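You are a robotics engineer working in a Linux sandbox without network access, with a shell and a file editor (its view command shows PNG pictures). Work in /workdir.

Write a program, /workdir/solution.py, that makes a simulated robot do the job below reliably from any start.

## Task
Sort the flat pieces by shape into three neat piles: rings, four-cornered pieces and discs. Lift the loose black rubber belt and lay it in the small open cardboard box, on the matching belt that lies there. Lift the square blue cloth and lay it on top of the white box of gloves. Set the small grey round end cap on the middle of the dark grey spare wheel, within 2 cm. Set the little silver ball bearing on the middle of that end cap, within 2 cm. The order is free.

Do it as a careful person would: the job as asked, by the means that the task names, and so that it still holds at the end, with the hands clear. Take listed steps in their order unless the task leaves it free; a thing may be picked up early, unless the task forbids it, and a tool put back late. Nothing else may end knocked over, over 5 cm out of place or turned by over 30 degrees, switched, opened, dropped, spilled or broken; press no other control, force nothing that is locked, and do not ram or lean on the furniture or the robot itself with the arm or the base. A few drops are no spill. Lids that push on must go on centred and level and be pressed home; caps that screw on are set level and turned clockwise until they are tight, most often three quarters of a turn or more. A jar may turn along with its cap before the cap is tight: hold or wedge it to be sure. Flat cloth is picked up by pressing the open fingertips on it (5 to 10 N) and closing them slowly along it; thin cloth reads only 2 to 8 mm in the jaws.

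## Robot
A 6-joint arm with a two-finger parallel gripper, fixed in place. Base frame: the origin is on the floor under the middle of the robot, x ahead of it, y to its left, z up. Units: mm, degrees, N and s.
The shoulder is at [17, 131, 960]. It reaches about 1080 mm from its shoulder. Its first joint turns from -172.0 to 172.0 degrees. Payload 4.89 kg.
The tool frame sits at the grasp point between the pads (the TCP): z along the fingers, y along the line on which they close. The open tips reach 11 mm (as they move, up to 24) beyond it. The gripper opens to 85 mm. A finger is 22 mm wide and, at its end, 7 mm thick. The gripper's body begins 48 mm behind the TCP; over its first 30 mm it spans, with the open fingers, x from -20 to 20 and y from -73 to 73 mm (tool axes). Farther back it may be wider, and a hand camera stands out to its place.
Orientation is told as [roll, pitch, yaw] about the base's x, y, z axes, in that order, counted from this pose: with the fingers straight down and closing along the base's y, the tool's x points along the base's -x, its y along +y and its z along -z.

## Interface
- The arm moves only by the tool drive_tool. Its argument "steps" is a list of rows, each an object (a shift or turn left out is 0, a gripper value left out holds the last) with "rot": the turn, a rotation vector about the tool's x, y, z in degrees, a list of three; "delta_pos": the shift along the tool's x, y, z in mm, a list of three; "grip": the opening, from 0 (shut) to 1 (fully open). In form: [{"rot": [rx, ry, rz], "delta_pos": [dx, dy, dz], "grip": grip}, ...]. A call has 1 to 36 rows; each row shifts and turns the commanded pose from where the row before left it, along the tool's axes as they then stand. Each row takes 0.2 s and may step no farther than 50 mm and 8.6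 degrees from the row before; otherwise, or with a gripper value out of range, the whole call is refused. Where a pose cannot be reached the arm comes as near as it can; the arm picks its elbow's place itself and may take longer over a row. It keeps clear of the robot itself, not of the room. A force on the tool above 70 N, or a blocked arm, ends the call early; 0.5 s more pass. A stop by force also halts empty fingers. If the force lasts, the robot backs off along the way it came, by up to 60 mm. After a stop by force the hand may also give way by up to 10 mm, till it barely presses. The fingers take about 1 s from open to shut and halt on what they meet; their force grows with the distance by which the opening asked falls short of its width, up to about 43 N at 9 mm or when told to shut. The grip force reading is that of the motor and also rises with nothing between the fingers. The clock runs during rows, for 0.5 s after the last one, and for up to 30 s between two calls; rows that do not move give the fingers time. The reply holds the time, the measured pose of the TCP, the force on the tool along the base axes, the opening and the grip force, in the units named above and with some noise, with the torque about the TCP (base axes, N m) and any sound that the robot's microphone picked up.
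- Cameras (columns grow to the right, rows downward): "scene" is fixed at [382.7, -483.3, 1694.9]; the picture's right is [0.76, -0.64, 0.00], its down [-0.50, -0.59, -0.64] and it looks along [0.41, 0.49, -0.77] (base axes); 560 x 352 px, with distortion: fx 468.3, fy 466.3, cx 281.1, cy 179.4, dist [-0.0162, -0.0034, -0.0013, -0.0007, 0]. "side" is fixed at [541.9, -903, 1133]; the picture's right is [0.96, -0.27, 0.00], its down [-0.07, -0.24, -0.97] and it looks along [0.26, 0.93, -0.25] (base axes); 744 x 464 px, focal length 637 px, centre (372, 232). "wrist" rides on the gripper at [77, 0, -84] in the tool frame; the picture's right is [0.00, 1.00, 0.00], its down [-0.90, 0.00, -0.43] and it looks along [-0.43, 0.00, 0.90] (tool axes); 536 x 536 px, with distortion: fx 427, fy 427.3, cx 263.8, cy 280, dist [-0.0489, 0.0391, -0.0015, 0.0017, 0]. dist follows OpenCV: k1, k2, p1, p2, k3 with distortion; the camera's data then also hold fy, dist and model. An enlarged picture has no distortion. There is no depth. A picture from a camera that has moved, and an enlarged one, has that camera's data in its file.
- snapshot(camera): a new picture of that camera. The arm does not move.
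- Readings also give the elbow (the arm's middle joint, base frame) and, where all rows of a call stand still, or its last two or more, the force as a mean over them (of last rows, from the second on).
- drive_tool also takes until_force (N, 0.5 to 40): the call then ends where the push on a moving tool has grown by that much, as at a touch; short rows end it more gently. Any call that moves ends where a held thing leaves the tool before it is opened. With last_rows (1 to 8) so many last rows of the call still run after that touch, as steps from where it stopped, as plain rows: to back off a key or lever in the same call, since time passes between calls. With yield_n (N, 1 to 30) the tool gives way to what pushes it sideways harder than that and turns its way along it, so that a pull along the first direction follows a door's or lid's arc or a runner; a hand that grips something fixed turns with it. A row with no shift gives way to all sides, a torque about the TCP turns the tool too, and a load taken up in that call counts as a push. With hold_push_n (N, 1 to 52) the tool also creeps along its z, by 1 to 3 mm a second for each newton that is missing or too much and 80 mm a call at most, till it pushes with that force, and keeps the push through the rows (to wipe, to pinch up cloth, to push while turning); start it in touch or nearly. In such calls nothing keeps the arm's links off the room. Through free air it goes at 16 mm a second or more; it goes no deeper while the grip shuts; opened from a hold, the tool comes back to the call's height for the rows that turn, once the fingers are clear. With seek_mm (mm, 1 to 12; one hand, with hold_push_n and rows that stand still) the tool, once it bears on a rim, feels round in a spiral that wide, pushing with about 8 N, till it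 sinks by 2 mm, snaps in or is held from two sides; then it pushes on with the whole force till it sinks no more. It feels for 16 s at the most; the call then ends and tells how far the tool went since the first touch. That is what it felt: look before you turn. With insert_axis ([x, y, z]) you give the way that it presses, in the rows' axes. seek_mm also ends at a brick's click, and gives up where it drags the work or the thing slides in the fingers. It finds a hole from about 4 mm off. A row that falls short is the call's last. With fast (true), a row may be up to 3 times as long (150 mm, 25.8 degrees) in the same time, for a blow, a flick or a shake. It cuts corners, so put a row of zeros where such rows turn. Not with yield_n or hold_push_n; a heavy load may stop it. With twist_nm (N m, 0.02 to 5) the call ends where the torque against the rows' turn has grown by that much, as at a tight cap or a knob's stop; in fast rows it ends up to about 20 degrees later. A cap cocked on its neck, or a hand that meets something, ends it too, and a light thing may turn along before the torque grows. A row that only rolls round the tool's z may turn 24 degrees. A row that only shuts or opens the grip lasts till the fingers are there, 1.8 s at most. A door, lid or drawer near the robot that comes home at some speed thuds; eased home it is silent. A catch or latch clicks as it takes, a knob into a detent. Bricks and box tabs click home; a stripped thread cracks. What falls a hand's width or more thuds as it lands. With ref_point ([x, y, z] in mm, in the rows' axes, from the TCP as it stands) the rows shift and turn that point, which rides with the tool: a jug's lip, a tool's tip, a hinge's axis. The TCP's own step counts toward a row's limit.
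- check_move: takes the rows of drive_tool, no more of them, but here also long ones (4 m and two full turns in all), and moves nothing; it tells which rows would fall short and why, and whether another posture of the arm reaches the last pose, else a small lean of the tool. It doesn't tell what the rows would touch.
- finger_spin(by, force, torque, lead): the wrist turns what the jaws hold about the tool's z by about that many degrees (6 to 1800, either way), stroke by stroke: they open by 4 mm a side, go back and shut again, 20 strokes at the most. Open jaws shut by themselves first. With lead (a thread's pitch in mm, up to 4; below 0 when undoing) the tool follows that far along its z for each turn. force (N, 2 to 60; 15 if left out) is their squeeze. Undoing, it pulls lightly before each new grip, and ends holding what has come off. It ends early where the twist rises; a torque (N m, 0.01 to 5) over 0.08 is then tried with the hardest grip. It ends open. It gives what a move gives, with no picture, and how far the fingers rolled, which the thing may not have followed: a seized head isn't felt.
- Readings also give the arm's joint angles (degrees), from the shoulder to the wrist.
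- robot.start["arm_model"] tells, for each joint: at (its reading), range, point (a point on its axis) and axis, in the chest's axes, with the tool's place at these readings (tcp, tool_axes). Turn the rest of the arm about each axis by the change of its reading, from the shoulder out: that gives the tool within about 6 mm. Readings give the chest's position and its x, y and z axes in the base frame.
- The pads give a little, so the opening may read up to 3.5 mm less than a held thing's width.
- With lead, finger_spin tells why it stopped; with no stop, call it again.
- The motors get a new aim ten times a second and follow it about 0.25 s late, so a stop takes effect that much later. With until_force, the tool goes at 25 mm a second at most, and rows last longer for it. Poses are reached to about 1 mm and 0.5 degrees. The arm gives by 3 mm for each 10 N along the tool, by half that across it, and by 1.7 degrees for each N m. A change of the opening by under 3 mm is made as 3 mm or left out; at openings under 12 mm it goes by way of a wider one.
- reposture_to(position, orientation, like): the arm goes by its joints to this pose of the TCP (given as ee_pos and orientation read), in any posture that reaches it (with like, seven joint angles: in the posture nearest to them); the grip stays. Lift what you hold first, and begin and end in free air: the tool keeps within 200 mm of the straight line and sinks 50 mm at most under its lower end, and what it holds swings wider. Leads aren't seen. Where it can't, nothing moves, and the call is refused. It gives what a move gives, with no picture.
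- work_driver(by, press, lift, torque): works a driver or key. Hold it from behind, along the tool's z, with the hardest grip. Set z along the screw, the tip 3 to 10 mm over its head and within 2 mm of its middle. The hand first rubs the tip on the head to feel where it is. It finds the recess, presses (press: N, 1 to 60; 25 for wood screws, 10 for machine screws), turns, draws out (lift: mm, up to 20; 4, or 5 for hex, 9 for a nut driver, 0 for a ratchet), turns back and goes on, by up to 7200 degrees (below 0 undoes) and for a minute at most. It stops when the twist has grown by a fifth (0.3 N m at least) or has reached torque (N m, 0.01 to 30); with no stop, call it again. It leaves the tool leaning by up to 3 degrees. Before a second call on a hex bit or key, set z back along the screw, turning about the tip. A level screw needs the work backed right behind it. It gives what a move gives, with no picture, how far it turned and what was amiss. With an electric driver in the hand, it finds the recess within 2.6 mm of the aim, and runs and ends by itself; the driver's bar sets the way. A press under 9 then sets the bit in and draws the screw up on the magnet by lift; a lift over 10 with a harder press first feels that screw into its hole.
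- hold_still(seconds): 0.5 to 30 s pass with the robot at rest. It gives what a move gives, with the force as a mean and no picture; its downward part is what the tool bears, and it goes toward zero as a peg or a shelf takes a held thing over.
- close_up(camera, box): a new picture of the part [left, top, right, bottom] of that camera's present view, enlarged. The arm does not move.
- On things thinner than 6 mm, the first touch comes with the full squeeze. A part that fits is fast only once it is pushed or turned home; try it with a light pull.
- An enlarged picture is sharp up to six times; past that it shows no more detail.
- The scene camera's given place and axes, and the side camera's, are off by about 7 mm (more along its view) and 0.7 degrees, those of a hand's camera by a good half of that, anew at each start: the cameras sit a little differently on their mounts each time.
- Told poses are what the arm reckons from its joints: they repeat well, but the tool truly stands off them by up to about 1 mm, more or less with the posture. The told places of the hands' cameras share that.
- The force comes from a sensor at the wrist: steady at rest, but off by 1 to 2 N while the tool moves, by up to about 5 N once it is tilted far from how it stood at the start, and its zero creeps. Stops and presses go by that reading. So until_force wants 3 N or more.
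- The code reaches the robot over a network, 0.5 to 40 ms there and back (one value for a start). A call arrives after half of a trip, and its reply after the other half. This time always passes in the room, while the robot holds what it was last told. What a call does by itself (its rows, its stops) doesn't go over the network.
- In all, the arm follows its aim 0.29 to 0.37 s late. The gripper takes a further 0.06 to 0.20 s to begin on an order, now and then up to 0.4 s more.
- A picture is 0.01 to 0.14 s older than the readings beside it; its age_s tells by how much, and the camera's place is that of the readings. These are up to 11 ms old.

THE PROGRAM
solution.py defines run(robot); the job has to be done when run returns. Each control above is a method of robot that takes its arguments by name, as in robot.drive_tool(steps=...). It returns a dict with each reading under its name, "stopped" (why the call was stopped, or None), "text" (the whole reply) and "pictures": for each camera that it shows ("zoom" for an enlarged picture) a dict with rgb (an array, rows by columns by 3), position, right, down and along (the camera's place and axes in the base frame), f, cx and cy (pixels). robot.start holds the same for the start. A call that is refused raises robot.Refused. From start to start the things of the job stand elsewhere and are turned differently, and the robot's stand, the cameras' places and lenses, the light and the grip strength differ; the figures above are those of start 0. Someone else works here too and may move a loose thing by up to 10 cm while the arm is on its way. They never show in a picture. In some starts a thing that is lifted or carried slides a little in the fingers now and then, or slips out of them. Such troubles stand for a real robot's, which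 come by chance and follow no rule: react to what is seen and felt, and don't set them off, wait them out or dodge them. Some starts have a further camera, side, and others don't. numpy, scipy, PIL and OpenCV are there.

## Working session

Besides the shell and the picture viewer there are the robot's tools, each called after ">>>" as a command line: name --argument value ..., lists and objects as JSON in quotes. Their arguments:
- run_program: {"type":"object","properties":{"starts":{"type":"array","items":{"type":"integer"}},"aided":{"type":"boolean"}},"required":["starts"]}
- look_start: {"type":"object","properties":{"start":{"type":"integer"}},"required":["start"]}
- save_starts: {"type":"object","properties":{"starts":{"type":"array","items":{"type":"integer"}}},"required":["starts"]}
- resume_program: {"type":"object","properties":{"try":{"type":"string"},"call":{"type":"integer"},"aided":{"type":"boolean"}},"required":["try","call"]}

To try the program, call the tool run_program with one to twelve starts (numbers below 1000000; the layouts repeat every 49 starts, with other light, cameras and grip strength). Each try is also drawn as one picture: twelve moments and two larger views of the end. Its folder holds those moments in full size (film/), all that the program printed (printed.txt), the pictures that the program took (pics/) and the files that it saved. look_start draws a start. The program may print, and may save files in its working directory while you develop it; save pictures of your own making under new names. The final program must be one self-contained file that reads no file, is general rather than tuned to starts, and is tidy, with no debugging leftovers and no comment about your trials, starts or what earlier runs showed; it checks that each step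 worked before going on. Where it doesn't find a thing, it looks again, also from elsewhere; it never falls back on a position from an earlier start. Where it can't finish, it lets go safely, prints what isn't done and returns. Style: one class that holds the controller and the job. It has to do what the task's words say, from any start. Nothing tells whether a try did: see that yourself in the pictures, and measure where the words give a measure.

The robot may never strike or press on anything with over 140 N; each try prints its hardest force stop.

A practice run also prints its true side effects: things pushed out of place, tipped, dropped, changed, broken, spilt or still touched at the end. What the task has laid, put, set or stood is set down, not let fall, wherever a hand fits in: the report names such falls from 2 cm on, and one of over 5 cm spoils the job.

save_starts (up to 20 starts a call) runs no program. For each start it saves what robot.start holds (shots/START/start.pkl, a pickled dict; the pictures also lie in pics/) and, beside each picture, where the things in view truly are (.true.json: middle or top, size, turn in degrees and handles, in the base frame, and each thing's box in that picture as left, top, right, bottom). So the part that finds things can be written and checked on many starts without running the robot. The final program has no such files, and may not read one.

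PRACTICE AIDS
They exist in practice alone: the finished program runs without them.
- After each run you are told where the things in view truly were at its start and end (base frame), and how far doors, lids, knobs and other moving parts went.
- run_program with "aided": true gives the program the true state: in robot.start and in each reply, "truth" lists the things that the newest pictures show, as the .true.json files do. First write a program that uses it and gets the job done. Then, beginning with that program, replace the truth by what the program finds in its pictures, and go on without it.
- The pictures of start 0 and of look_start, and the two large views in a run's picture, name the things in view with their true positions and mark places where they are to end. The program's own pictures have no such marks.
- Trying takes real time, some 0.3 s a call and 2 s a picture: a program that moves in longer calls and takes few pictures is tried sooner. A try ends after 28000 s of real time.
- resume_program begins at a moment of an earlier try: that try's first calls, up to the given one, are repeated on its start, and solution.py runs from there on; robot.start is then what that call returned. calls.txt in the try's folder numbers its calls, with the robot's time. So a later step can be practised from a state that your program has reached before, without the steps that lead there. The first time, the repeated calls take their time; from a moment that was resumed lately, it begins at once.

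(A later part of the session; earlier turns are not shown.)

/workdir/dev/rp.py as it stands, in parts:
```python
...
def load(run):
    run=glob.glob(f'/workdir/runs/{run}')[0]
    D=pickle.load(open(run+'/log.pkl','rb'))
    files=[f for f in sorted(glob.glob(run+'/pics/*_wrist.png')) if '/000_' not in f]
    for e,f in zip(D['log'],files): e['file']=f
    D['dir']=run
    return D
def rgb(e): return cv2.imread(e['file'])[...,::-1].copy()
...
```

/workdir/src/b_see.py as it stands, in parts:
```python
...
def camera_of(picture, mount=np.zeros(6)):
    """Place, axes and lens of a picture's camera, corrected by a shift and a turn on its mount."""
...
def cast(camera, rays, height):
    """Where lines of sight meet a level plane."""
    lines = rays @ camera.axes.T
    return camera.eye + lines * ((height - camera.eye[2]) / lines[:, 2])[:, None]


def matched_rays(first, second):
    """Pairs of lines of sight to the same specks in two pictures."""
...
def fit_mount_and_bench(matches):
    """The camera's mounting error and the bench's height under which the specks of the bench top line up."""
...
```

>>> run_program --starts '[400007,58,83,21,22,23,24,25,26,27,31,32]' --aided true

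```text
start 400007: the program ran to its end; ended at 172 s after 93 calls; force stops 0; side effects: none; picture: runs/026_start400007/film.png
truly, at the start (base frame, mm): roll end cap middle [582.0, 81.0, 788.0], turned -153.0 degrees; spare wheel middle [758.0, 189.0, 791.0], turned 65.0 degrees; ball bearing middle [740.0, 47.0, 783.0], turned -91.0 degrees; new belt middle [825.0, 450.0, 786.0]; belt box middle [577.0, 702.0, 796.0], turned -152.0 degrees; microfibre cloth middle [632.0, -152.0, 783.0], its own corners [[512.0, -40.0, 783.0], [519.0, -264.0, 784.0], [745.0, -259.0, 783.0], [738.0, -35.0, 784.0]], 100% lying open; box of nitrile gloves middle [866.0, -111.0, 813.0], turned 56.0 degrees
truly, at the end (base frame, mm): roll end cap middle [756.0, 189.0, 811.0], turned -165.0 degrees; spare wheel middle [758.0, 189.0, 791.0], turned 65.0 degrees; ball bearing middle [757.0, 189.0, 822.0], turned -97.0 degrees; new belt middle [573.0, 704.0, 801.0]; belt box middle [577.0, 702.0, 796.0], turned -152.0 degrees; microfibre cloth middle [863.0, -111.0, 855.0], its own corners [[860.0, -90.0, 849.0], [752.0, -179.0, 845.0], [791.0, -191.0, 851.0], [909.0, -98.0, 849.0]], 54% lying open; box of nitrile gloves middle [866.0, -111.0, 813.0], turned 56.0 degrees; drill clutch ring middle [952.0, -306.0, 978.0], turned to 60.0 degrees (shut 0.0, open 120.0); drill chuck middle [981.0, -292.0, 978.0], turned to 0.0 degrees (shut 0.0, open 360.0); yellow direction slider middle [909.0, -326.0, 951.0], slid to 0.0 (shut -5.0, open 5.0); drill trigger middle [923.0, -319.0, 934.0], slid to -0.0 (shut 0.0, open 8.0); brown cordless drill middle [886.0, -336.0, 916.0], turned 25.0 degrees; brown-band battery middle [905.0, -327.0, 811.0], turned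 25.0 degrees; black pen torch middle [1086.0, -150.0, 791.0], turned -90.0 degrees
truly, parts that move: yellow direction slider slides from -5 (shut) to 5 (open) mm: 0 at the start, 0 to 0 on the way, 0 at the end; drill trigger slides from 0 (shut) to 8 (open) mm: -0 at the start, -0 to -0 on the way, -0 at the end; drill clutch ring turns from 0 (shut) to 120 (open) degrees: 60 at the start, 60 to 60 on the way, 60 at the end; belt box lid turns from 0 (shut) to 150 (open) degrees: 150 at the start, 150 to 150 on the way, 150 at the end; worn bristle barrel turns from 0 (shut) to 360 (open) degrees: -0 at the start, -0 to -0 on the way, -0 at the end; white height cam turns from 0 (shut) to 180 (open) degrees: 0 at the start, 0 to 0 on the way, 0 at the end; new bristle barrel turns from 0 (shut) to 360 (open) degrees: 0 at the start, 0 to 0 on the way, 0 at the end; drill chuck turns from 0 (shut) to 360 (open) degrees: 0 at the start, 0 to 0 on the way, 0 at the end
All four steps are done and checked.
172s 25 pictures

start 58: the program ran to its end; ended at 358 s after 236 calls; force stops 0; side effects: none; picture: runs/026_start58/film.png
truly, at the start (base frame, mm): roll end cap middle [743.0, -51.0, 788.0], turned -154.0 degrees; spare wheel middle [871.0, 142.0, 791.0], turned 128.0 degrees; ball bearing middle [646.0, 186.0, 783.0], turned 163.0 degrees; new belt middle [925.0, 350.0, 786.0]; belt box middle [670.0, 310.0, 796.0], turned 146.0 degrees; microfibre cloth middle [732.0, -252.0, 783.0], its own corners [[612.0, -140.0, 783.0], [618.0, -364.0, 784.0], [845.0, -359.0, 783.0], [838.0, -135.0, 784.0]], 100% lying open; box of nitrile gloves middle [959.0, -181.0, 813.0], turned -80.0 degrees; belt box lid middle [604.0, 212.0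, 845.0], turned to 150.0 degrees (shut 0.0, open 150.0); boxed belt middle [670.0, 310.0, 790.0]
truly, at the end (base frame, mm): roll end cap middle [869.0, 142.0, 811.0], turned -171.0 degrees; spare wheel middle [871.0, 142.0, 791.0], turned 128.0 degrees; ball bearing middle [646.0, 186.0, 783.0], turned 163.0 degrees; new belt middle [671.0, 307.0, 804.0]; belt box middle [670.0, 310.0, 796.0], turned 146.0 degrees; microfibre cloth middle [958.0, -179.0, 850.0], its own corners [[978.0, -147.0, 849.0], [863.0, -138.0, 802.0], [866.0, -208.0, 816.0], [995.0, -206.0, 849.0]], 54% lying open; box of nitrile gloves middle [959.0, -181.0, 813.0], turned -80.0 degrees; drill clutch ring middle [1052.0, -406.0, 978.0], turned to 60.0 degrees (shut 0.0, open 120.0); drill chuck middle [1081.0, -393.0, 978.0], turned to 0.0 degrees (shut 0.0, open 360.0); yellow direction slider middle [1009.0, -426.0, 951.0], slid to 0.0 (shut -5.0, open 5.0); drill trigger middle [1023.0, -420.0, 934.0], slid to -0.0 (shut 0.0, open 8.0); brown cordless drill middle [986.0, -437.0, 916.0], turned 25.0 degrees; sole plate screw middle [1112.0, -56.0, 828.0], turned -90.0 degrees; brown-band battery middle [1005.0, -428.0, 811.0], turned 25.0 degrees; black pen torch middle [1186.0, -250.0, 791.0], turned -90.0 degrees
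truly, parts that move: belt box lid turns from 0 (shut) to 150 (open) degrees: 150 at the start, 150 to 150 on the way, 150 at the end; worn bristle barrel turns from 0 (shut) to 360 (open) degrees: -0 at the start, -0 to -0 on the way, -0 at the end; white height cam turns from 0 (shut) to 180 (open) degrees: 0 at the start, 0 to 0 on the way, 0 at the end; west vacuum wheel turns from 0 (shut) to 360 (open) degrees: -0 at the start, -0 to -0 on the way, -0 at the end; drill clutch ring turns from 0 (shut) to 120 (open) degrees: 60 at the start, 60 to 60 on the way, 60 at the end; drill chuck turns from 0 (shut) to 360 (open) degrees: 0 at the start, 0 to 0 on the way, 0 at the end; yellow direction slider slides from -5 (shut) to 5 (open) mm: 0 at the start, 0 to 0 on the way, 0 at the end; drill trigger slides from 0 (shut) to 8 (open) mm: -0 at the start, -0 to -0 on the way, -0 at the end
missing ['bearing']
93s search bearing
missing ['bearing']
missing ['bearing']
missing ['bearing']
missing ['bearing']
156s set_bearing: LookupError("the bearing can't be found")
199s check_bearing: RuntimeError("the bearing isn't on the middle of the cap")
202s search bearing
missing ['bearing']
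missing ['bearing']
missing ['bearing']
missing ['bearing']
265s set_bearing: LookupError("the bearing can't be found")
277s check_bearing: RuntimeError("the bearing isn't on the middle of the cap")
280s search bearing
missing ['bearing']
missing ['bearing']
missing ['bearing']
missing ['bearing']
343s set_bearing: LookupError("the bearing can't be found")
354s check_bearing: RuntimeError("the bearing isn't on the middle of the cap")
Not done: bearing on the cap (the bearing isn't on the middle of the cap).
358s 99 pictures

start 83: the program ran to its end; ended at 175 s after 93 calls; force stops 0; side effects: none; picture: runs/026_start83/film.png
truly, at the start (base frame, mm): roll end cap middle [790.0, 359.0, 788.0], turned 110.0 degrees; spare wheel middle [954.0, 113.0, 791.0], turned 59.0 degrees; ball bearing middle [807.0, -12.0, 783.0], turned 53.0 degrees; new belt middle [925.0, 350.0, 786.0]; belt box middle [774.0, 560.0, 796.0], turned 163.0 degrees; microfibre cloth middle [732.0, -252.0, 783.0], its own corners [[612.0, -140.0, 783.0], [619.0, -364.0, 784.0], [845.0, -359.0, 783.0], [838.0, -135.0, 784.0]], 100% lying open; box of nitrile gloves middle [976.0, -213.0, 813.0], turned -164.0 degrees; belt box lid middle [740.0, 447.0, 845.0], turned to 150.0 degrees (shut 0.0, open 150.0)
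truly, at the end (base frame, mm): roll end cap middle [952.0, 113.0, 811.0], turned 8.0 degrees; spare wheel middle [954.0, 113.0, 791.0], turned 59.0 degrees; ball bearing middle [953.0, 112.0, 822.0], turned 74.0 degrees; new belt middle [776.0, 557.0, 804.0]; belt box middle [774.0, 560.0, 796.0], turned 163.0 degrees; microfibre cloth middle [973.0, -212.0, 855.0], its own corners [[978.0, -188.0, 849.0], [844.0, -194.0, 850.0], [866.0, -221.0, 852.0], [1018.0, -230.0, 849.0]], 55% lying open; box of nitrile gloves middle [976.0, -213.0, 813.0], turned -164.0 degrees; drill clutch ring middle [1052.0, -406.0, 978.0], turned to 60.0 degrees (shut 0.0, open 120.0); yellow direction slider middle [1009.0, -426.0, 951.0], slid to 0.0 (shut -5.0, open 5.0); drill chuck middle [1081.0, -392.0, 978.0], turned to 0.0 degrees (shut 0.0, open 360.0); brown cordless drill middle [986.0, -436.0, 916.0], turned 25.0 degrees; drill trigger middle [1023.0, -419.0, 934.0], slid to -0.0 (shut 0.0, open 8.0); sole plate screw middle [1112.0, -56.0, 828.0], turned -90.0 degrees; brown-band battery middle [1005.0, -427.0, 811.0], turned 25.0 degrees; black pen torch middle [1186.0, -250.0, 791.0], turned -90.0 degrees
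truly, parts that move: belt box lid turns from 0 (shut) to 150 (open) degrees: 150 at the start, 149.1 to 150 on the way, 149.1 at the end; worn bristle barrel turns from 0 (shut) to 360 (open) degrees: -0 at the start, -0 to -0 on the way, -0 at the end; white height cam turns from 0 (shut) to 180 (open) degrees: 0 at the start, 0 to 0 on the way, 0 at the end; west vacuum wheel turns from 0 (shut) to 360 (open) degrees: -0 at the start, -0 to -0 on the way, -0 at the end; new bristle barrel turns from 0 (shut) to 360 (open) degrees: 0 at the start, 0 to 0 on the way, 0 at the end; east vacuum wheel turns from 0 (shut) to 360 (open) degrees: 0 at the start, 0 to 0 on the way, 0 at the end; yellow direction slider slides from -5 (shut) to 5 (open) mm: 0 at the start, 0 to 0 on the way, 0 at the end; drill trigger slides from 0 (shut) to 8 (open) mm: -0 at the start, -0 to -0 on the way, -0 at the end
All four steps are done and checked.
175s 25 pictures

start 21: the program ran to its end; ended at 168 s after 93 calls; force stops 0; side effects: none; picture: runs/026_start21/film.png
truly, at the start (base frame, mm): roll end cap middle [659.0, 292.0, 788.0], turned -55.0 degrees; spare wheel middle [643.0, 127.0, 791.0], turned 94.0 degrees; ball bearing middle [604.0, 30.0, 783.0], turned -61.0 degrees; new belt middle [875.0, 400.0, 786.0]; belt box middle [696.0, 595.0, 796.0], turned -108.0 degrees; microfibre cloth middle [682.0, -202.0, 783.0], its own corners [[562.0, -90.0, 783.0], [569.0, -314.0, 784.0], [795.0, -309.0, 783.0], [788.0, -85.0, 784.0]], 100% lying open; box of nitrile gloves middle [897.0, -160.0, 813.0], turned -103.0 degrees
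truly, at the end (base frame, mm): roll end cap middle [642.0, 127.0, 811.0], turned -78.0 degrees; spare wheel middle [643.0, 127.0, 791.0], turned 94.0 degrees; ball bearing middle [643.0, 127.0, 822.0], turned -79.0 degrees; new belt middle [696.0, 591.0, 804.0]; belt box middle [696.0, 595.0, 796.0], turned -108.0 degrees; microfibre cloth middle [898.0, -154.0, 850.0], its own corners [[926.0, -143.0, 849.0], [835.0, -75.0, 797.0], [788.0, -136.0, 844.0], [935.0, -174.0, 848.0]], 51% lying open; box of nitrile gloves middle [897.0, -160.0, 813.0], turned -103.0 degrees; drill clutch ring middle [1002.0, -356.0, 978.0], turned to 60.0 degrees (shut 0.0, open 120.0); yellow direction slider middle [959.0, -376.0, 951.0], slid to 0.0 (shut -5.0, open 5.0); drill chuck middle [1031.0, -342.0, 978.0], turned to 0.0 degrees (shut 0.0, open 360.0); brown cordless drill middle [936.0, -386.0, 916.0], turned 25.0 degrees; brown-band battery middle [955.0, -377.0, 811.0], turned 25.0 degrees; black pen torch middle [1136.0, -200.0, 791.0], turned -90.0 degrees
truly, parts that move: belt box lid turns from 0 (shut) to 150 (open) degrees: 150 at the start, 150 to 150 on the way, 150 at the end; worn bristle barrel turns from 0 (shut) to 360 (open) degrees: -0 at the start, -0 to -0 on the way, -0 at the end; white height cam turns from 0 (shut) to 180 (open) degrees: 0 at the start, 0 to 0 on the way, 0 at the end; west vacuum wheel turns from 0 (shut) to 360 (open) degrees: -0 at the start, -0 to -0 on the way, -0 at the end; new bristle barrel turns from 0 (shut) to 360 (open) degrees: 0 at the start, 0 to 0 on the way, 0 at the end; drill clutch ring turns from 0 (shut) to 120 (open) degrees: 60 at the start, 60 to 60 on the way, 60 at the end; drill chuck turns from 0 (shut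) to 360 (open) degrees: 0 at the start, 0 to 0 on the way, 0 at the end; yellow direction slider slides from -5 (shut) to 5 (open) mm: 0 at the start, 0 to 0 on the way, 0 at the end
All four steps are done and checked.
168s 25 pictures

start 22: the program ran to its end; ended at 616 s after 424 calls; force stops 30, the hardest at 109 N; side effects: belt box tipped; belt box on the floor; belt box was pushed out of place; spare wheel was pushed out of place; belt box was dropped, not set down; picture: runs/026_start22/film.png
truly, at the start (base frame, mm): roll end cap middle [633.0, 119.0, 788.0], turned -16.0 degrees; spare wheel middle [772.0, 269.0, 791.0], turned -45.0 degrees; ball bearing middle [691.0, -65.0, 783.0], turned 164.0 degrees; new belt middle [825.0, 400.0, 786.0]; belt box middle [552.0, 270.0, 796.0], turned 13.0 degrees; microfibre cloth middle [632.0, -202.0, 783.0], its own corners [[512.0, -90.0, 783.0], [519.0, -314.0, 784.0], [745.0, -309.0, 783.0], [738.0, -85.0, 784.0]], 100% lying open; box of nitrile gloves middle [831.0, -77.0, 813.0], turned -91.0 degrees; brown cordless drill middle [886.0, -386.0, 916.0], turned 25.0 degrees
truly, at the end (base frame, mm): roll end cap middle [537.0, 204.0, 788.0], turned -30.0 degrees; spare wheel middle [569.0, 264.0, 791.0], turned -35.0 degrees; ball bearing middle [691.0, -65.0, 783.0], turned 164.0 degrees; new belt middle [825.0, 400.0, 786.0]; belt box middle [195.0, 291.0, 34.0], turned 130.0 degrees; microfibre cloth middle [633.0, -202.0, 783.0], its own corners [[513.0, -93.0, 783.0], [521.0, -314.0, 784.0], [745.0, -309.0, 783.0], [738.0, -85.0, 784.0]], 100% lying open; box of nitrile gloves middle [832.0, -88.0, 813.0], turned -89.0 degrees; brown cordless drill middle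 [886.0, -386.0, 916.0], turned 25.0 degrees; drill trigger middle [923.0, -369.0, 934.0], slid to -0.0 (shut 0.0, open 8.0); drill clutch ring middle [952.0, -356.0, 978.0], turned to 60.0 degrees (shut 0.0, open 120.0); drill chuck middle [981.0, -342.0, 978.0], turned to 0.0 degrees (shut 0.0, open 360.0); brown-band battery middle [905.0, -377.0, 811.0], turned 25.0 degrees; black pen torch middle [1086.0, -200.0, 791.0], turned -90.0 degrees; worn bristle barrel middle [1036.0, 141.0, 820.0], turned to -0.0 degrees (shut 0.0, open 360.0)
truly, parts that move: drill trigger slides from 0 (shut) to 8 (open) mm: -0 at the start, -0 to -0 on the way, -0 at the end; drill clutch ring turns from 0 (shut) to 120 (open) degrees: 60 at the start, 60 to 60 on the way, 60 at the end; yellow direction slider slides from -5 (shut) to 5 (open) mm: 0 at the start, 0 to 0 on the way, 0 at the end; belt box lid turns from 0 (shut) to 150 (open) degrees: 150 at the start, 150 to 150 on the way, 150 at the end; worn bristle barrel turns from 0 (shut) to 360 (open) degrees: -0 at the start, -0 to -0 on the way, -0 at the end; white height cam turns from 0 (shut) to 180 (open) degrees: 0 at the start, 0 to 0 on the way, 0 at the end; drill chuck turns from 0 (shut) to 360 (open) degrees: 0 at the start, 0 to 0 on the way, 0 at the end
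r("the cloth doesn't lie on the glove box")
428s search belt box
missing ['belt box']
missing ['belt box']
missing ['belt box']
missing ['belt box']
493s box_belt: LookupError("the belt box can't be found")
501s set_cap: RuntimeError('the arm stopped in row 16: the force on the tool passed its limit at 70 N (the readings are from after the stop); th
506s set_cap: RuntimeError('the arm stopped in row 3: the force on the tool passed its limit at 70 N (the readings are from after the stop); the
510s set_cap: RuntimeError('the arm stopped in row 3: the force on the tool passed its limit at 70 N (the readings are from after the stop); the
513s set_cap: RuntimeError('the arm stopped in row 3: the force on the tool passed its limit at 70 N (the readings are from after the stop); the
516s set_bearing: LookupError('there is no cap on the wheel')
522s lay_cloth: RuntimeError('the arm stopped in row 6: the force on the tool passed its limit at 70 N (the readings are from after the stop); the
528s lay_cloth: RuntimeError('the arm stopped in row 6: the force on the tool passed its limit at 70 N (the readings are from after the stop); the
535s lay_cloth: RuntimeError('the arm stopped in row 6: the force on the tool passed its limit at 70 N (the readings are from after the stop); the
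541s lay_cloth: RuntimeError('the arm stopped in row 6: the force on the tool passed its limit at 70 N (the readings are from after the stop); the
544s search belt box
missing ['belt box']
missing ['belt box']
missing ['belt box']
missing ['belt box']
607s check_belt: LookupError("the belt box can't be found")
612s check_cap: RuntimeError('the arm stopped in row 14: the force on the tool passed its limit at 70 N (the readings are from after the stop); th
613s check_bearing: RuntimeError('the arm stopped in row 1: the force on the tool passed its limit at 76 N (the readings are from after the stop); the
616s check_cloth: RuntimeError("the cloth doesn't lie on the glove box")
Not done: belt into its box (the belt box can't be found).
Not done: cap on the wheel (the arm stopped in row 14: the force on the tool passed its limit at 70 N (the readings are from after the stop); the commanded pose is now the measured one).
Not done: bearing on the cap (the arm stopped in row 1: the force on the tool passed its limit at 76 N (the readings are from after the stop); the commanded pose is now the measured one).
Not done: cloth on the glove box (the cloth doesn't lie on the glove box).
616s 167 pictures

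start 23: the program ran to its end; ended at 172 s after 97 calls; force stops 0; side effects: none; picture: runs/026_start23/film.png
truly, at the start (base frame, mm): roll end cap middle [691.0, 272.0, 788.0], turned -65.0 degrees; spare wheel middle [660.0, 100.0, 791.0], turned 125.0 degrees; ball bearing middle [794.0, 247.0, 783.0], turned 114.0 degrees; new belt middle [875.0, 400.0, 786.0]; belt box middle [674.0, 554.0, 796.0], turned -7.0 degrees; microfibre cloth middle [682.0, -202.0, 783.0], its own corners [[562.0, -90.0, 783.0], [568.0, -314.0, 784.0], [795.0, -309.0, 783.0], [788.0, -85.0, 784.0]], 100% lying open; box of nitrile gloves middle [918.0, -160.0, 813.0], turned 7.0 degrees; boxed belt middle [674.0, 554.0, 790.0]
truly, at the end (base frame, mm): roll end cap middle [658.0, 100.0, 811.0], turned -81.0 degrees; spare wheel middle [660.0, 100.0, 791.0], turned 125.0 degrees; ball bearing middle [659.0, 100.0, 822.0], turned 110.0 degrees; new belt middle [677.0, 551.0, 804.0]; belt box middle [674.0, 554.0, 796.0], turned -7.0 degrees; microfibre cloth middle [914.0, -150.0, 853.0], its own corners [[953.0, -145.0, 849.0], [809.0, -98.0, 809.0], [800.0, -159.0, 859.0], [942.0, -166.0, 849.0]], 54% lying open; box of nitrile gloves middle [918.0, -160.0, 813.0], turned 7.0 degrees; drill clutch ring middle [1002.0, -356.0, 978.0], turned to 60.0 degrees (shut 0.0, open 120.0); drill chuck middle [1031.0, -343.0, 978.0], turned to 0.0 degrees (shut 0.0, open 360.0); yellow direction slider middle [959.0, -376.0, 951.0], slid to 0.0 (shut -5.0, open 5.0); drill trigger middle [973.0, -370.0, 934.0], slid to -0.0 (shut 0.0, open 8.0); brown cordless drill middle [936.0, -387.0, 916.0], turned 25.0 degrees; sole plate screw middle [1062.0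, -6.0, 828.0], turned -90.0 degrees; brown-band battery middle [955.0, -378.0, 811.0], turned 25.0 degrees; black pen torch middle [1136.0, -200.0, 791.0], turned -90.0 degrees
truly, parts that move: worn bristle barrel turns from 0 (shut) to 360 (open) degrees: -0 at the start, -0 to -0 on the way, -0 at the end; belt box lid turns from 0 (shut) to 150 (open) degrees: 150 at the start, 150 to 150 on the way, 150 at the end; white height cam turns from 0 (shut) to 180 (open) degrees: 0 at the start, 0 to 0 on the way, 0 at the end; west vacuum wheel turns from 0 (shut) to 360 (open) degrees: -0 at the start, -0 to -0 on the way, -0 at the end; drill trigger slides from 0 (shut) to 8 (open) mm: -0 at the start, -0 to -0 on the way, -0 at the end; drill clutch ring turns from 0 (shut) to 120 (open) degrees: 60 at the start, 60 to 60 on the way, 60 at the end; drill chuck turns from 0 (shut) to 360 (open) degrees: 0 at the start, 0 to 0 on the way, 0 at the end; yellow direction slider slides from -5 (shut) to 5 (open) mm: 0 at the start, 0 to 0 on the way, 0 at the end
60s search belt box
All four steps are done and checked.
172s 27 pictures

start 24: the program ran to its end; ended at 171 s after 97 calls; force stops 0; side effects: none; picture: runs/026_start24/film.png
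truly, at the start (base frame, mm): roll end cap middle [786.0, 27.0, 788.0], turned -118.0 degrees; spare wheel middle [904.0, 73.0, 791.0], turned 11.0 degrees; ball bearing middle [704.0, 79.0, 783.0], turned -153.0 degrees; new belt middle [875.0, 400.0, 786.0]; belt box middle [726.0, 349.0, 796.0], turned -125.0 degrees; microfibre cloth middle [682.0, -202.0, 783.0], its own corners [[562.0, -90.0, 783.0], [569.0, -314.0, 784.0], [795.0, -309.0, 783.0], [788.0, -85.0, 784.0]], 100% lying open; box of nitrile gloves middle [917.0, -119.0, 813.0], turned 171.0 degrees; boxed belt middle [726.0, 349.0, 790.0]; belt box lid middle [824.0, 282.0, 845.0], turned to 150.0 degrees (shut 0.0, open 150.0)
truly, at the end (base frame, mm): roll end cap middle [902.0, 72.0, 811.0], turned -85.0 degrees; spare wheel middle [904.0, 73.0, 791.0], turned 11.0 degrees; ball bearing middle [903.0, 71.0, 822.0], turned -153.0 degrees; new belt middle [727.0, 353.0, 804.0]; belt box middle [726.0, 349.0, 796.0], turned -125.0 degrees; microfibre cloth middle [912.0, -117.0, 855.0], its own corners [[938.0, -98.0, 849.0], [803.0, -45.0, 850.0], [807.0, -85.0, 852.0], [933.0, -155.0, 849.0]], 55% lying open; box of nitrile gloves middle [917.0, -119.0, 813.0], turned 171.0 degrees; drill clutch ring middle [1002.0, -356.0, 978.0], turned to 60.0 degrees (shut 0.0, open 120.0); drill chuck middle [1031.0, -342.0, 978.0], turned to 0.0 degrees (shut 0.0, open 360.0); yellow direction slider middle [959.0, -376.0, 951.0], slid to 0.0 (shut -5.0, open 5.0); drill trigger middle [973.0, -369.0, 934.0], slid to -0.0 (shut 0.0, open 8.0); brown cordless drill middle [936.0, -386.0, 916.0], turned 25.0 degrees; sole plate screw middle [1062.0, -6.0, 828.0], turned -90.0 degrees; sole plate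 screw middle [1120.0, 3.0, 852.0], turned -90.0 degrees; brown-band battery middle [955.0, -377.0, 811.0], turned 25.0 degrees; black pen torch middle [1136.0, -200.0, 791.0], turned -90.0 degrees
truly, parts that move: belt box lid turns from 0 (shut) to 150 (open) degrees: 150 at the start, 150 to 150 on the way, 150 at the end; worn bristle barrel turns from 0 (shut) to 360 (open) degrees: -0 at the start, -0 to -0 on the way, -0 at the end; white height cam turns from 0 (shut) to 180 (open) degrees: 0 at the start, 0 to 0 on the way, 0 at the end; new bristle barrel turns from 0 (shut) to 360 (open) degrees: 0 at the start, 0 to 0 on the way, 0 at the end; drill trigger slides from 0 (shut) to 8 (open) mm: -0 at the start, -0 to -0 on the way, -0 at the end; east vacuum wheel turns from 0 (shut) to 360 (open) degrees: 0 at the start, 0 to 0 on the way, 0 at the end; yellow direction slider slides from -5 (shut) to 5 (open) mm: 0 at the start, 0 to 0 on the way, 0 at the end; drill clutch ring turns from 0 (shut) to 120 (open) degrees: 60 at the start, 60 to 60 on the way, 60 at the end
61s search belt box
All four steps are done and checked.
171s 27 pictures

start 25: the program ran to its end; ended at 171 s after 97 calls; force stops 0; side effects: none; picture: runs/026_start25/film.png
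truly, at the start (base frame, mm): roll end cap middle [671.0, 28.0, 788.0], turned 167.0 degrees; spare wheel middle [952.0, 65.0, 791.0], turned -168.0 degrees; ball bearing middle [737.0, -49.0, 783.0], turned -38.0 degrees; new belt middle [925.0, 350.0, 786.0]; belt box middle [671.0, 341.0, 796.0], turned -20.0 degrees; microfibre cloth middle [732.0, -252.0, 783.0], its own corners [[612.0, -140.0, 783.0], [619.0, -364.0, 784.0], [845.0, -359.0, 783.0], [838.0, -135.0, 784.0]], 100% lying open; box of nitrile gloves middle [975.0, -268.0, 813.0], turned 1.0 degrees
truly, at the end (base frame, mm): roll end cap middle [950.0, 64.0, 811.0], turned -176.0 degrees; spare wheel middle [952.0, 65.0, 791.0], turned -168.0 degrees; ball bearing middle [951.0, 64.0, 822.0], turned -28.0 degrees; new belt middle [673.0, 339.0, 804.0]; belt box middle [671.0, 341.0, 796.0], turned -20.0 degrees; microfibre cloth middle [971.0, -264.0, 855.0], its own corners [[989.0, -248.0, 849.0], [856.0, -211.0, 843.0], [867.0, -240.0, 849.0], [1007.0, -296.0, 849.0]], 54% lying open; box of nitrile gloves middle [975.0, -268.0, 813.0], turned 1.0 degrees; drill clutch ring middle [1052.0, -406.0, 978.0], turned to 60.0 degrees (shut 0.0, open 120.0); yellow direction slider middle [1009.0, -426.0, 951.0], slid to 0.0 (shut -5.0, open 5.0); brown cordless drill middle [986.0, -436.0, 916.0], turned 25.0 degrees; drill chuck middle [1081.0, -392.0, 978.0], turned to 0.0 degrees (shut 0.0, open 360.0); drill trigger middle [1023.0, -419.0, 934.0], slid to -0.0 (shut 0.0, open 8.0); brown-band battery middle [1005.0, -427.0, 811.0], turned 25.0 degrees; sole plate screw middle [1112.0, -56.0, 828.0], turned -90.0 degrees; sole plate screw middle [1170.0, -47.0, 852.0], turned -90.0 degrees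; black pen torch middle [1186.0, -250.0, 791.0], turned -90.0 degrees
truly, parts that move: belt box lid turns from 0 (shut) to 150 (open) degrees: 150 at the start, 150 to 150 on the way, 150 at the end; worn bristle barrel turns from 0 (shut) to 360 (open) degrees: -0 at the start, -0 to -0 on the way, -0 at the end; white height cam turns from 0 (shut) to 180 (open) degrees: 0 at the start, 0 to 0 on the way, 0 at the end; east vacuum wheel turns from 0 (shut) to 360 (open) degrees: 0 at the start, 0 to 0 on the way, 0 at the end; yellow direction slider slides from -5 (shut) to 5 (open) mm: 0 at the start, 0 to 0 on the way, 0 at the end; drill trigger slides from 0 (shut) to 8 (open) mm: -0 at the start, -0 to -0 on the way, -0 at the end; drill clutch ring turns from 0 (shut) to 120 (open) degrees: 60 at the start, 60 to 60 on the way, 60 at the end; drill chuck turns from 0 (shut) to 360 (open) degrees: 0 at the start, 0 to 0 on the way, 0 at the end
57s search belt box
All four steps are done and checked.
171s 27 pictures

start 26: the program ran to its end; ended at 176 s after 97 calls; force stops 0; side effects: none; picture: runs/026_start26/film.png
truly, at the start (base frame, mm): roll end cap middle [613.0, 36.0, 788.0], turned -132.0 degrees; spare wheel middle [788.0, 256.0, 791.0], turned 87.0 degrees; ball bearing middle [707.0, 22.0, 783.0], turned 47.0 degrees; new belt middle [875.0, 400.0, 786.0]; belt box middle [645.0, 416.0, 796.0], turned -51.0 degrees; microfibre cloth middle [682.0, -202.0, 783.0], its own corners [[562.0, -90.0, 783.0], [569.0, -314.0, 784.0], [795.0, -309.0, 783.0], [788.0, -85.0, 784.0]], 100% lying open; box of nitrile gloves middle [926.0, -179.0, 813.0], turned 84.0 degrees
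truly, at the end (base frame, mm): roll end cap middle [787.0, 255.0, 811.0], turned -161.0 degrees; spare wheel middle [788.0, 256.0, 791.0], turned 87.0 degrees; ball bearing middle [788.0, 255.0, 822.0], turned 66.0 degrees; new belt middle [646.0, 412.0, 804.0]; belt box middle [645.0, 416.0, 796.0], turned -51.0 degrees; microfibre cloth middle [921.0, -180.0, 851.0], its own corners [[953.0, -155.0, 849.0], [839.0, -130.0, 802.0], [835.0, -166.0, 810.0], [941.0, -219.0, 849.0]], 50% lying open; box of nitrile gloves middle [926.0, -179.0, 813.0], turned 84.0 degrees; drill clutch ring middle [1002.0, -356.0, 978.0], turned to 60.0 degrees (shut 0.0, open 120.0); drill chuck middle [1031.0, -342.0, 978.0], turned to 0.0 degrees (shut 0.0, open 360.0); yellow direction slider middle [959.0, -376.0, 951.0], slid to 0.0 (shut -5.0, open 5.0); drill trigger middle [973.0, -369.0, 934.0], slid to -0.0 (shut 0.0, open 8.0); brown cordless drill middle [936.0, -386.0, 916.0], turned 25.0 degrees; sole plate screw middle [1062.0, -6.0, 828.0], turned -90.0 degrees; brown-band battery middle [955.0, -377.0, 811.0], turned 25.0 degrees; black pen torch middle [1136.0, -200.0, 791.0], turned -90.0 degrees
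truly, parts that move: belt box lid turns from 0 (shut) to 150 (open) degrees: 150 at the start, 150 to 150 on the way, 150 at the end; worn bristle barrel turns from 0 (shut) to 360 (open) degrees: -0 at the start, -0 to -0 on the way, -0 at the end; white height cam turns from 0 (shut) to 180 (open) degrees: 0 at the start, 0 to 0 on the way, 0 at the end; yellow direction slider slides from -5 (shut) to 5 (open) mm: 0 at the start, 0 to 0 on the way, 0 at the end; drill trigger slides from 0 (shut) to 8 (open) mm: -0 at the start, -0 to -0 on the way, -0 at the end; drill clutch ring turns from 0 (shut) to 120 (open) degrees: 60 at the start, 60 to 60 on the way, 60 at the end; drill chuck turns from 0 (shut) to 360 (open) degrees: 0 at the start, 0 to 0 on the way, 0 at the end
60s search belt box
All four steps are done and checked.
176s 27 pictures

start 27: the program ran to its end; ended at 168 s after 93 calls; force stops 0; side effects: none; picture: runs/026_start27/film.png
truly, at the start (base frame, mm): roll end cap middle [776.0, 219.0, 788.0], turned -31.0 degrees; spare wheel middle [976.0, 273.0, 791.0], turned 90.0 degrees; ball bearing middle [758.0, 38.0, 783.0], turned 120.0 degrees; new belt middle [875.0, 400.0, 786.0]; belt box middle [600.0, 522.0, 796.0], turned 159.0 degrees; microfibre cloth middle [682.0, -202.0, 783.0], its own corners [[562.0, -90.0, 783.0], [568.0, -314.0, 784.0], [795.0, -309.0, 783.0], [788.0, -85.0, 784.0]], 100% lying open; box of nitrile gloves middle [908.0, -135.0, 813.0], turned 68.0 degrees; belt box lid middle [558.0, 411.0, 845.0], turned to 150.0 degrees (shut 0.0, open 150.0)
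truly, at the end (base frame, mm): roll end cap middle [975.0, 273.0, 811.0], turned -73.0 degrees; spare wheel middle [976.0, 273.0, 791.0], turned 90.0 degrees; ball bearing middle [978.0, 275.0, 822.0], turned 128.0 degrees; new belt middle [605.0, 521.0, 804.0]; belt box middle [600.0, 522.0, 796.0], turned 159.0 degrees; microfibre cloth middle [908.0, -131.0, 848.0], its own corners [[934.0, -129.0, 849.0], [865.0, -31.0, 799.0], [798.0, -126.0, 824.0], [940.0, -156.0, 848.0]], 57% lying open; box of nitrile gloves middle [908.0, -135.0, 813.0], turned 68.0 degrees; drill clutch ring middle [1002.0, -356.0, 978.0], turned to 60.0 degrees (shut 0.0, open 120.0); drill chuck middle [1031.0, -343.0, 978.0], turned to 0.0 degrees (shut 0.0, open 360.0); yellow direction slider middle [959.0, -376.0, 951.0], slid to 0.0 (shut -5.0, open 5.0); drill trigger middle [973.0, -370.0, 934.0], slid to -0.0 (shut 0.0, open 8.0); brown cordless drill middle [936.0, -387.0, 916.0], turned 25.0 degrees; sole plate screw middle [1062.0, -6.0, 828.0], turned -90.0 degrees; brown-band battery middle [955.0, -378.0, 811.0], turned 25.0 degrees; black pen torch middle [1136.0, -200.0, 791.0], turned -90.0 degrees
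truly, parts that move: belt box lid turns from 0 (shut) to 150 (open) degrees: 150 at the start, 150 to 150 on the way, 150 at the end; worn bristle barrel turns from 0 (shut) to 360 (open) degrees: -0 at the start, -0 to -0 on the way, -0 at the end; white height cam turns from 0 (shut) to 180 (open) degrees: 0 at the start, 0 to 0 on the way, 0 at the end; west vacuum wheel turns from 0 (shut) to 360 (open) degrees: -0 at the start, -0 to -0 on the way, -0 at the end; east vacuum wheel turns from 0 (shut) to 360 (open) degrees: 0 at the start, 0 to 0 on the way, 0 at the end; yellow direction slider slides from -5 (shut) to 5 (open) mm: 0 at the start, 0 to 0 on the way, 0 at the end; drill trigger slides from 0 (shut) to 8 (open) mm: -0 at the start, -0 to -0 on the way, -0 at the end; drill clutch ring turns from 0 (shut) to 120 (open) degrees: 60 at the start, 60 to 60 on the way, 60 at the end
All four steps are done and checked.
168s 25 pictures

start 31: the program ran to its end; ended at 165 s after 93 calls; force stops 0; side effects: none; picture: runs/026_start31/film.png
truly, at the start (base frame, mm): roll end cap middle [752.0, -19.0, 788.0], turned -62.0 degrees; spare wheel middle [943.0, 119.0, 791.0], turned 85.0 degrees; ball bearing middle [737.0, 83.0, 783.0], turned -104.0 degrees; new belt middle [925.0, 350.0, 786.0]; belt box middle [815.0, 498.0, 796.0], turned -179.0 degrees; microfibre cloth middle [732.0, -252.0, 783.0], its own corners [[612.0, -140.0, 783.0], [619.0, -364.0, 784.0], [845.0, -359.0, 783.0], [838.0, -135.0, 784.0]], 100% lying open; box of nitrile gloves middle [991.0, -271.0, 813.0], turned -8.0 degrees
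truly, at the end (base frame, mm): roll end cap middle [941.0, 119.0, 811.0], turned -82.0 degrees; spare wheel middle [943.0, 119.0, 791.0], turned 85.0 degrees; ball bearing middle [942.0, 119.0, 822.0], turned -97.0 degrees; new belt middle [817.0, 495.0, 804.0]; belt box middle [815.0, 498.0, 796.0], turned -179.0 degrees; microfibre cloth middle [992.0, -260.0, 854.0], its own corners [[1021.0, -259.0, 849.0], [898.0, -177.0, 824.0], [885.0, -225.0, 861.0], [1018.0, -285.0, 849.0]], 55% lying open; box of nitrile gloves middle [991.0, -271.0, 813.0], turned -8.0 degrees; drill clutch ring middle [1052.0, -406.0, 978.0], turned to 60.0 degrees (shut 0.0, open 120.0); drill chuck middle [1081.0, -392.0, 978.0], turned to 0.0 degrees (shut 0.0, open 360.0); brown cordless drill middle [986.0, -436.0, 916.0], turned 25.0 degrees; drill trigger middle [1023.0, -419.0, 934.0], slid to -0.0 (shut 0.0, open 8.0); brown-band battery middle [1005.0, -427.0, 811.0], turned 25.0 degrees; sole plate screw middle [1112.0, -56.0, 828.0], turned -90.0 degrees; sole plate screw middle [1170.0, -47.0, 852.0], turned -90.0 degrees; black pen torch middle [1186.0, -250.0, 791.0], turned -90.0 degrees
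truly, parts that move: belt box lid turns from 0 (shut) to 150 (open) degrees: 150 at the start, 150 to 150 on the way, 150 at the end; worn bristle barrel turns from 0 (shut) to 360 (open) degrees: -0 at the start, -0 to -0 on the way, -0 at the end; new bristle barrel turns from 0 (shut) to 360 (open) degrees: 0 at the start, 0 to 0 on the way, 0 at the end; white height cam turns from 0 (shut) to 180 (open) degrees: 0 at the start, 0 to 0 on the way, 0 at the end; west vacuum wheel turns from 0 (shut) to 360 (open) degrees: -0 at the start, -0 to -0 on the way, -0 at the end; grey recline pedal turns from 0 (shut) to -14 (open) degrees: 0 at the start, 0 to 0 on the way, 0 at the end; east vacuum wheel turns from 0 (shut) to 360 (open) degrees: 0 at the start, 0 to 0 on the way, 0 at the end; drill trigger slides from 0 (shut) to 8 (open) mm: -0 at the start, -0 to -0 on the way, -0 at the end
All four steps are done and checked.
165s 25 pictures

start 32: the program ran to its end; ended at 163 s after 93 calls; force stops 0; side effects: none; picture: runs/026_start32/film.png
truly, at the start (base frame, mm): roll end cap middle [655.0, 111.0, 788.0], turned -172.0 degrees; spare wheel middle [881.0, 281.0, 791.0], turned -179.0 degrees; ball bearing middle [791.0, 232.0, 783.0], turned 99.0 degrees; new belt middle [925.0, 400.0, 786.0]; belt box middle [860.0, 566.0, 796.0], turned -118.0 degrees; microfibre cloth middle [732.0, -202.0, 783.0], its own corners [[612.0, -90.0, 783.0], [618.0, -314.0, 784.0], [845.0, -309.0, 783.0], [838.0, -85.0, 784.0]], 100% lying open; box of nitrile gloves middle [925.0, -112.0, 813.0], turned 89.0 degrees
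truly, at the end (base frame, mm): roll end cap middle [879.0, 280.0, 811.0], turned -161.0 degrees; spare wheel middle [881.0, 281.0, 791.0], turned -179.0 degrees; ball bearing middle [880.0, 280.0, 822.0], turned 103.0 degrees; new belt middle [863.0, 562.0, 802.0]; belt box middle [860.0, 566.0, 796.0], turned -118.0 degrees; microfibre cloth middle [927.0, -109.0, 850.0], its own corners [[948.0, -95.0, 849.0], [846.0, -28.0, 803.0], [819.0, -164.0, 835.0], [975.0, -105.0, 849.0]], 59% lying open; box of nitrile gloves middle [925.0, -112.0, 813.0], turned 89.0 degrees; drill clutch ring middle [1052.0, -356.0, 978.0], turned to 60.0 degrees (shut 0.0, open 120.0); drill chuck middle [1081.0, -343.0, 978.0], turned to 0.0 degrees (shut 0.0, open 360.0); brown cordless drill middle [986.0, -387.0, 916.0], turned 25.0 degrees; drill trigger middle [1023.0, -370.0, 934.0], slid to -0.0 (shut 0.0, open 8.0); sole plate screw middle [1112.0, -6.0, 828.0], turned -90.0 degrees; sole plate screw middle [1170.0, 3.0, 852.0], turned -90.0 degrees; brown-band battery middle [1005.0, -378.0, 811.0], turned 25.0 degrees
truly, parts that move: belt box lid turns from 0 (shut) to 150 (open) degrees: 150 at the start, 150 to 150 on the way, 150 at the end; worn bristle barrel turns from 0 (shut) to 360 (open) degrees: -0 at the start, -0 to -0 on the way, -0 at the end; new bristle barrel turns from 0 (shut) to 360 (open) degrees: 0 at the start, 0 to 0 on the way, 0 at the end; white height cam turns from 0 (shut) to 180 (open) degrees: 0 at the start, 0 to 0 on the way, 0 at the end; west vacuum wheel turns from 0 (shut) to 360 (open) degrees: -0 at the start, -0 to -0 on the way, -0 at the end; grey recline pedal turns from 0 (shut) to -14 (open) degrees: 0 at the start, 0 to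 0 on the way, 0 at the end; drill trigger slides from 0 (shut) to 8 (open) mm: -0 at the start, -0 to -0 on the way, -0 at the end; drill clutch ring turns from 0 (shut) to 120 (open) degrees: 60 at the start, 60 to 60 on the way, 60 at the end
All four steps are done and checked.
163s 25 pictures
```

```bash
cd /workdir; head -60 runs/026_start22/trace.txt | cut -c1-260
```

```text
>> get_bearings
     1.7 drive 5  -> [569.5, -205.1, 1129.9, -22.0, 0.1, -0.2] w 85.2 F [-0.3, -0.7, 1.3]  
     1.7 picture #0
     4.3 drive 5  -> [608.9, -39.1, 1130.6, -4.0, -0.1, -0.0] w 85.2 F [0.1, -0.7, 0.6]  
     4.3 picture #1
     6.1 drive 5  -> [593.6, 132.7, 1131.6, 13.9, -0.1, -0.0] w 85.2 F [-0.3, -0.3, 1.0]  
     6.1 picture #2
     7.8 drive 5  -> [525.8, 291.3, 1129.9, 32.2, 0.2, -0.0] w 85.2 F [1.2, -0.3, 1.1]  
     7.8 picture #3
     9.6 drive 5  -> [413.2, 421.8, 1130.4, 49.9, 0.2, 0.2] w 85.2 F [0.7, -1.0, 0.1]  
     9.6 picture #4
    15.3 drive 16  -> [700.0, 236.0, 789.2, -66.1, 9.8, 0.6] w 86.7 F [-0.2, 3.3, 9.1]  
    15.3 picture #5
    18.8 drive 14  -> [755.2, 173.0, 791.0, 14.0, -20.0, 1.2] w 86.7 F [1.1, 2.1, 19.8]  
    18.8 picture #6
    22.4 drive 14  -> [733.3, 90.0, 783.4, 93.8, 8.5, 0.8] w 84.0 F [0.5, 3.9, 13.0]  
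    22.4 picture #7
pick_out {'belt box': ([577.0, 227.0, 623.0], 98, 0.72), 'glove box': ([823.0, -150.0, 623.0], 84, 0.87), 'wheel': ([795.0, 201.0, 623.0], 0, 1.0), 'belt': ([861.0, 330.0, 623.0], 0, 0.95), 'cap': ([644.0, 65.0, 623.0], 68, 0.92), 'bearing': ([685.0, -125.0, 6
>> box_belt
    42.9 drive 10  -> [554.3, 212.2, 772.9, 24.1, 0.7, 0.1] w 80.1 F [6.1, -5.7, 17.3]  
    42.9 picture #8
         sight belt box [506.1, 198.3, 622.8] yaw 78 score 0.09
search belt box
    44.4 drive 3  -> [514.8, 203.2, 855.6, 23.8, 0.0, -0.4] w 85.2 F [-0.7, -0.7, 0.7]  
    44.4 picture #9
         sight belt box [532.1, 289.9, 622.8] yaw 128 score 0.28
    48.3 drive 10  -> [586.5, 164.0, 863.3, 98.5, -0.3, 0.2] w 85.2 F [-0.2, 0.3, 0.7]  
    48.3 picture #10
         sight belt box [575.5, 375.1, 622.8] yaw 28 score 0.39
    53.1 drive 19  -> [537.2, 276.8, 863.5, -51.2, -0.1, -0.1] w 85.2 F [-0.1, -0.6, 1.2]  
    53.1 picture #11
         sight belt box [473.5, 325.6, 622.8] yaw 32 score 0.57
    56.5 drive 12  -> [451.5, 309.2, 772.8, 38.0, -0.1, -0.2] w 85.2 F [-0.4, 0.1, 1.2]  
    56.5 picture #12
         sight belt box [417.3, 307.1, 622.8] yaw 84 score 0.13
search belt box
    58.1 drive 3  -> [423.9, 285.6, 862.3, 38.4, 0.5, 0.4] w 85.2 F [0.3, -0.4, -0.2]  
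    58.1 picture #13
         sight belt box [414.7, 360.0, 622.8] yaw 242 score 0.13
    61.0 drive 10  -> [498.4, 267.5, 863.3, 113.1, 0.0, 0.1] w 85.2 F [0.4, 0.2, 0.4]  
    61.0 picture #14
         sight belt box [405.0, 418.1, 622.8] yaw 54 score 0.16
    65.8 drive 19  -> [422.3, 362.7, 863.0, -36.8, 0.2, -0.3] w 85.2 F [-0.1, 0.0, 0.5]  
    65.8 picture #15
         sight belt box [290.2, 358.7, 622.8] yaw 132 score 0.08
    69.8 drive 15  -> [413.1, 421.1, 1129.8, 50.2, 0.1, 0.1] w 85.2 F [0.2, -0.8, 0.5]  
    69.8 picture #16
    71.5 drive 5  -> [526.0, 291.0, 1130.1, 31.9, 0.2, 0.0] w 85.2 F [-0.9, -0.3, 0.7]  
    71.5 picture #17
    73.2 drive 5  -> [593.4, 132.4, 1130.2, 14.1, -0.4, -0.2] w 85.2 F [-0.6, 0.3, 0.7]  
    73.2 picture #18
    75.2 drive 5  -> [608.4, -38.0, 1129.9, -4.2, 0.1, 0.1] w 85.2 F [-0.2, 0.5, 0.2]  
    75.2 picture #19
    77.0 drive 5  -> [569.7, -205.9, 1130.6, -21.8, -0.2, 0.2] w 85.2 F [-0.3, -0.6, 0.4]  
    77.0 picture #20
pick_out {} missing ['belt box']
    81.6 drive 12  -> [634.5, -232.4, 1090.5, 47.8, 11.7, -0.2] w 85.2 F [-0.5, -0.7, 1.0]  
    81.6 picture #21
    83.6 drive 6  -> [678.5, -43.0, 1090.5, 66.0, 12.2, -0.2] w 85.2 F [0.4, 0.2, 0.7]  
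    83.6 picture #22
```

View /workdir/runs/026_start22/film.png

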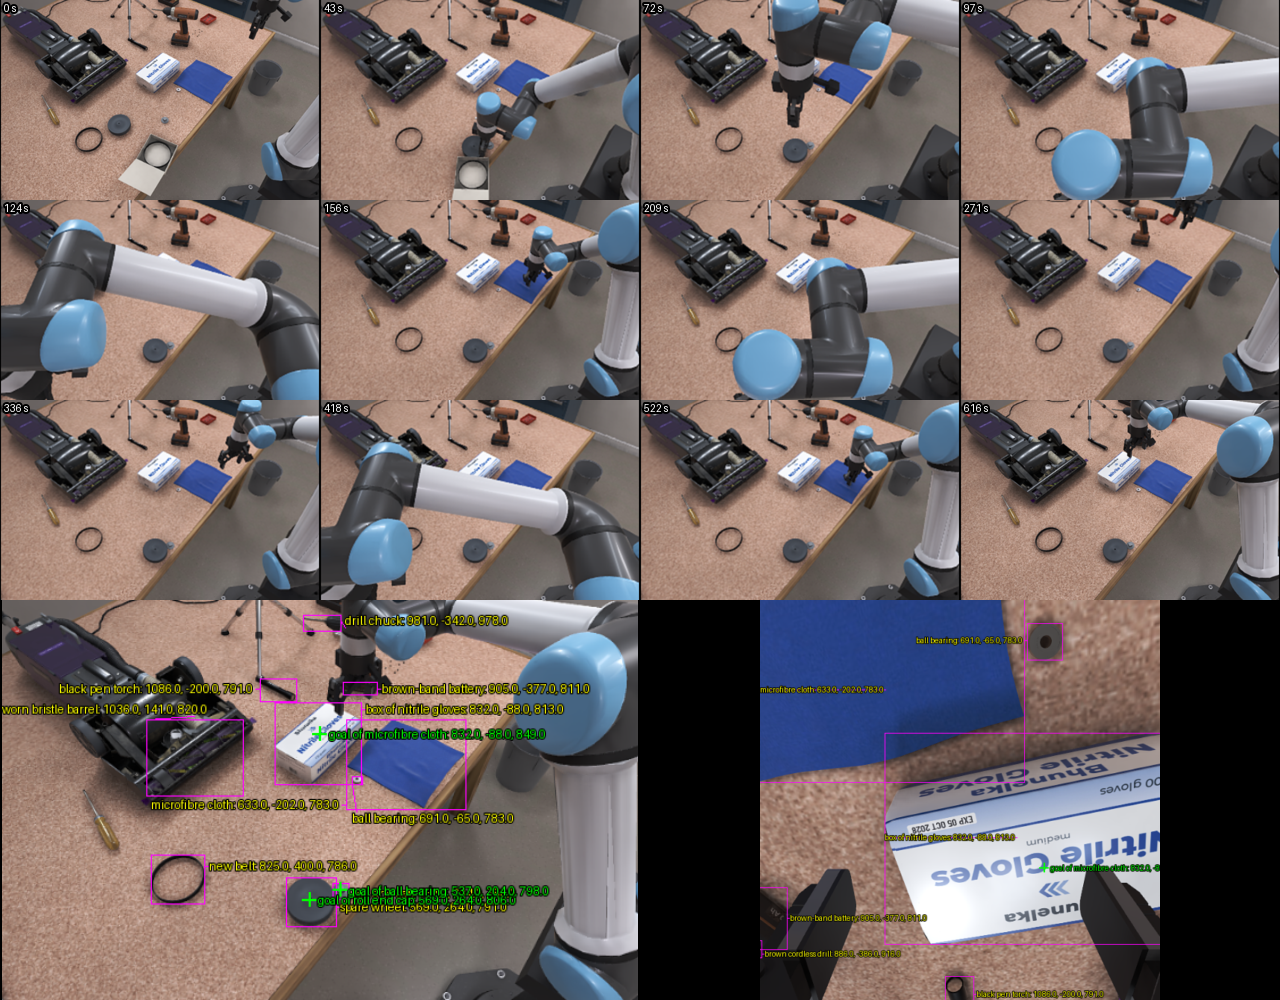

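```bash
cd /workdir; cat > dev/t_cal2.py <<'EOF'
exec(open('/workdir/dev/rp.py').read().split("if __name__")[0])
np.set_printoptions(precision=2)
D=load(sys.argv[1])
P=[dict(e['pic'],rgb=rgb(e)) for e in D['log'][:8]]
print(D['mount'],D['bench'])
pairs=[matched_rays(a,b) for a,b in zip(P[:5],P[1:5])]
print([len(p[1]) for p in pairs])
def gaps(guess):
    return np.vstack([cast(camera_of(a, guess), ra, guess[6]) - cast(camera_of(b, guess), rb, guess[6]) for a, ra, b, rb in pairs])[:, :2]
for h in range(560,860,16):
    g=gaps(np.append(np.zeros(6),h)); print(h,(np.linalg.norm(g,axis=1)<5).sum(),np.median(g,0))
print(fit_mount_and_bench(pairs))
EOF
python dev/t_cal2.py 026_start22; python dev/rp.py 026_start22:0,1,2,3,4
```

```text
[-47.02 -63.68 141.31   0.37  -2.97   5.23] 622.7775836457156
[783, 1174, 1015, 656]
560 0 [-6.33 68.78]
576 0 [-5.87 63.83]
592 0 [-5.4  58.92]
608 0 [-4.94 53.99]
624 0 [-4.47 49.07]
640 0 [-4.01 44.16]
656 0 [-3.54 39.2 ]
672 0 [-3.07 34.25]
688 0 [-2.61 29.22]
704 0 [-2.14 24.22]
720 0 [-1.66 19.21]
736 1 [-1.19 14.18]
752 0 [-0.62  9.28]
768 1875 [0.15 4.42]
784 3244 [ 0.77 -0.47]
800 848 [ 1.89 -5.4 ]
816 53 [  2.2  -10.25]
832 57 [  2.6  -15.06]
848 99 [  2.88 -19.84]
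(array([ -48.28, -135.17,  177.31,    0.1 ,   -3.34,    5.95]), np.float64(605.0587223998066), 3215)
```

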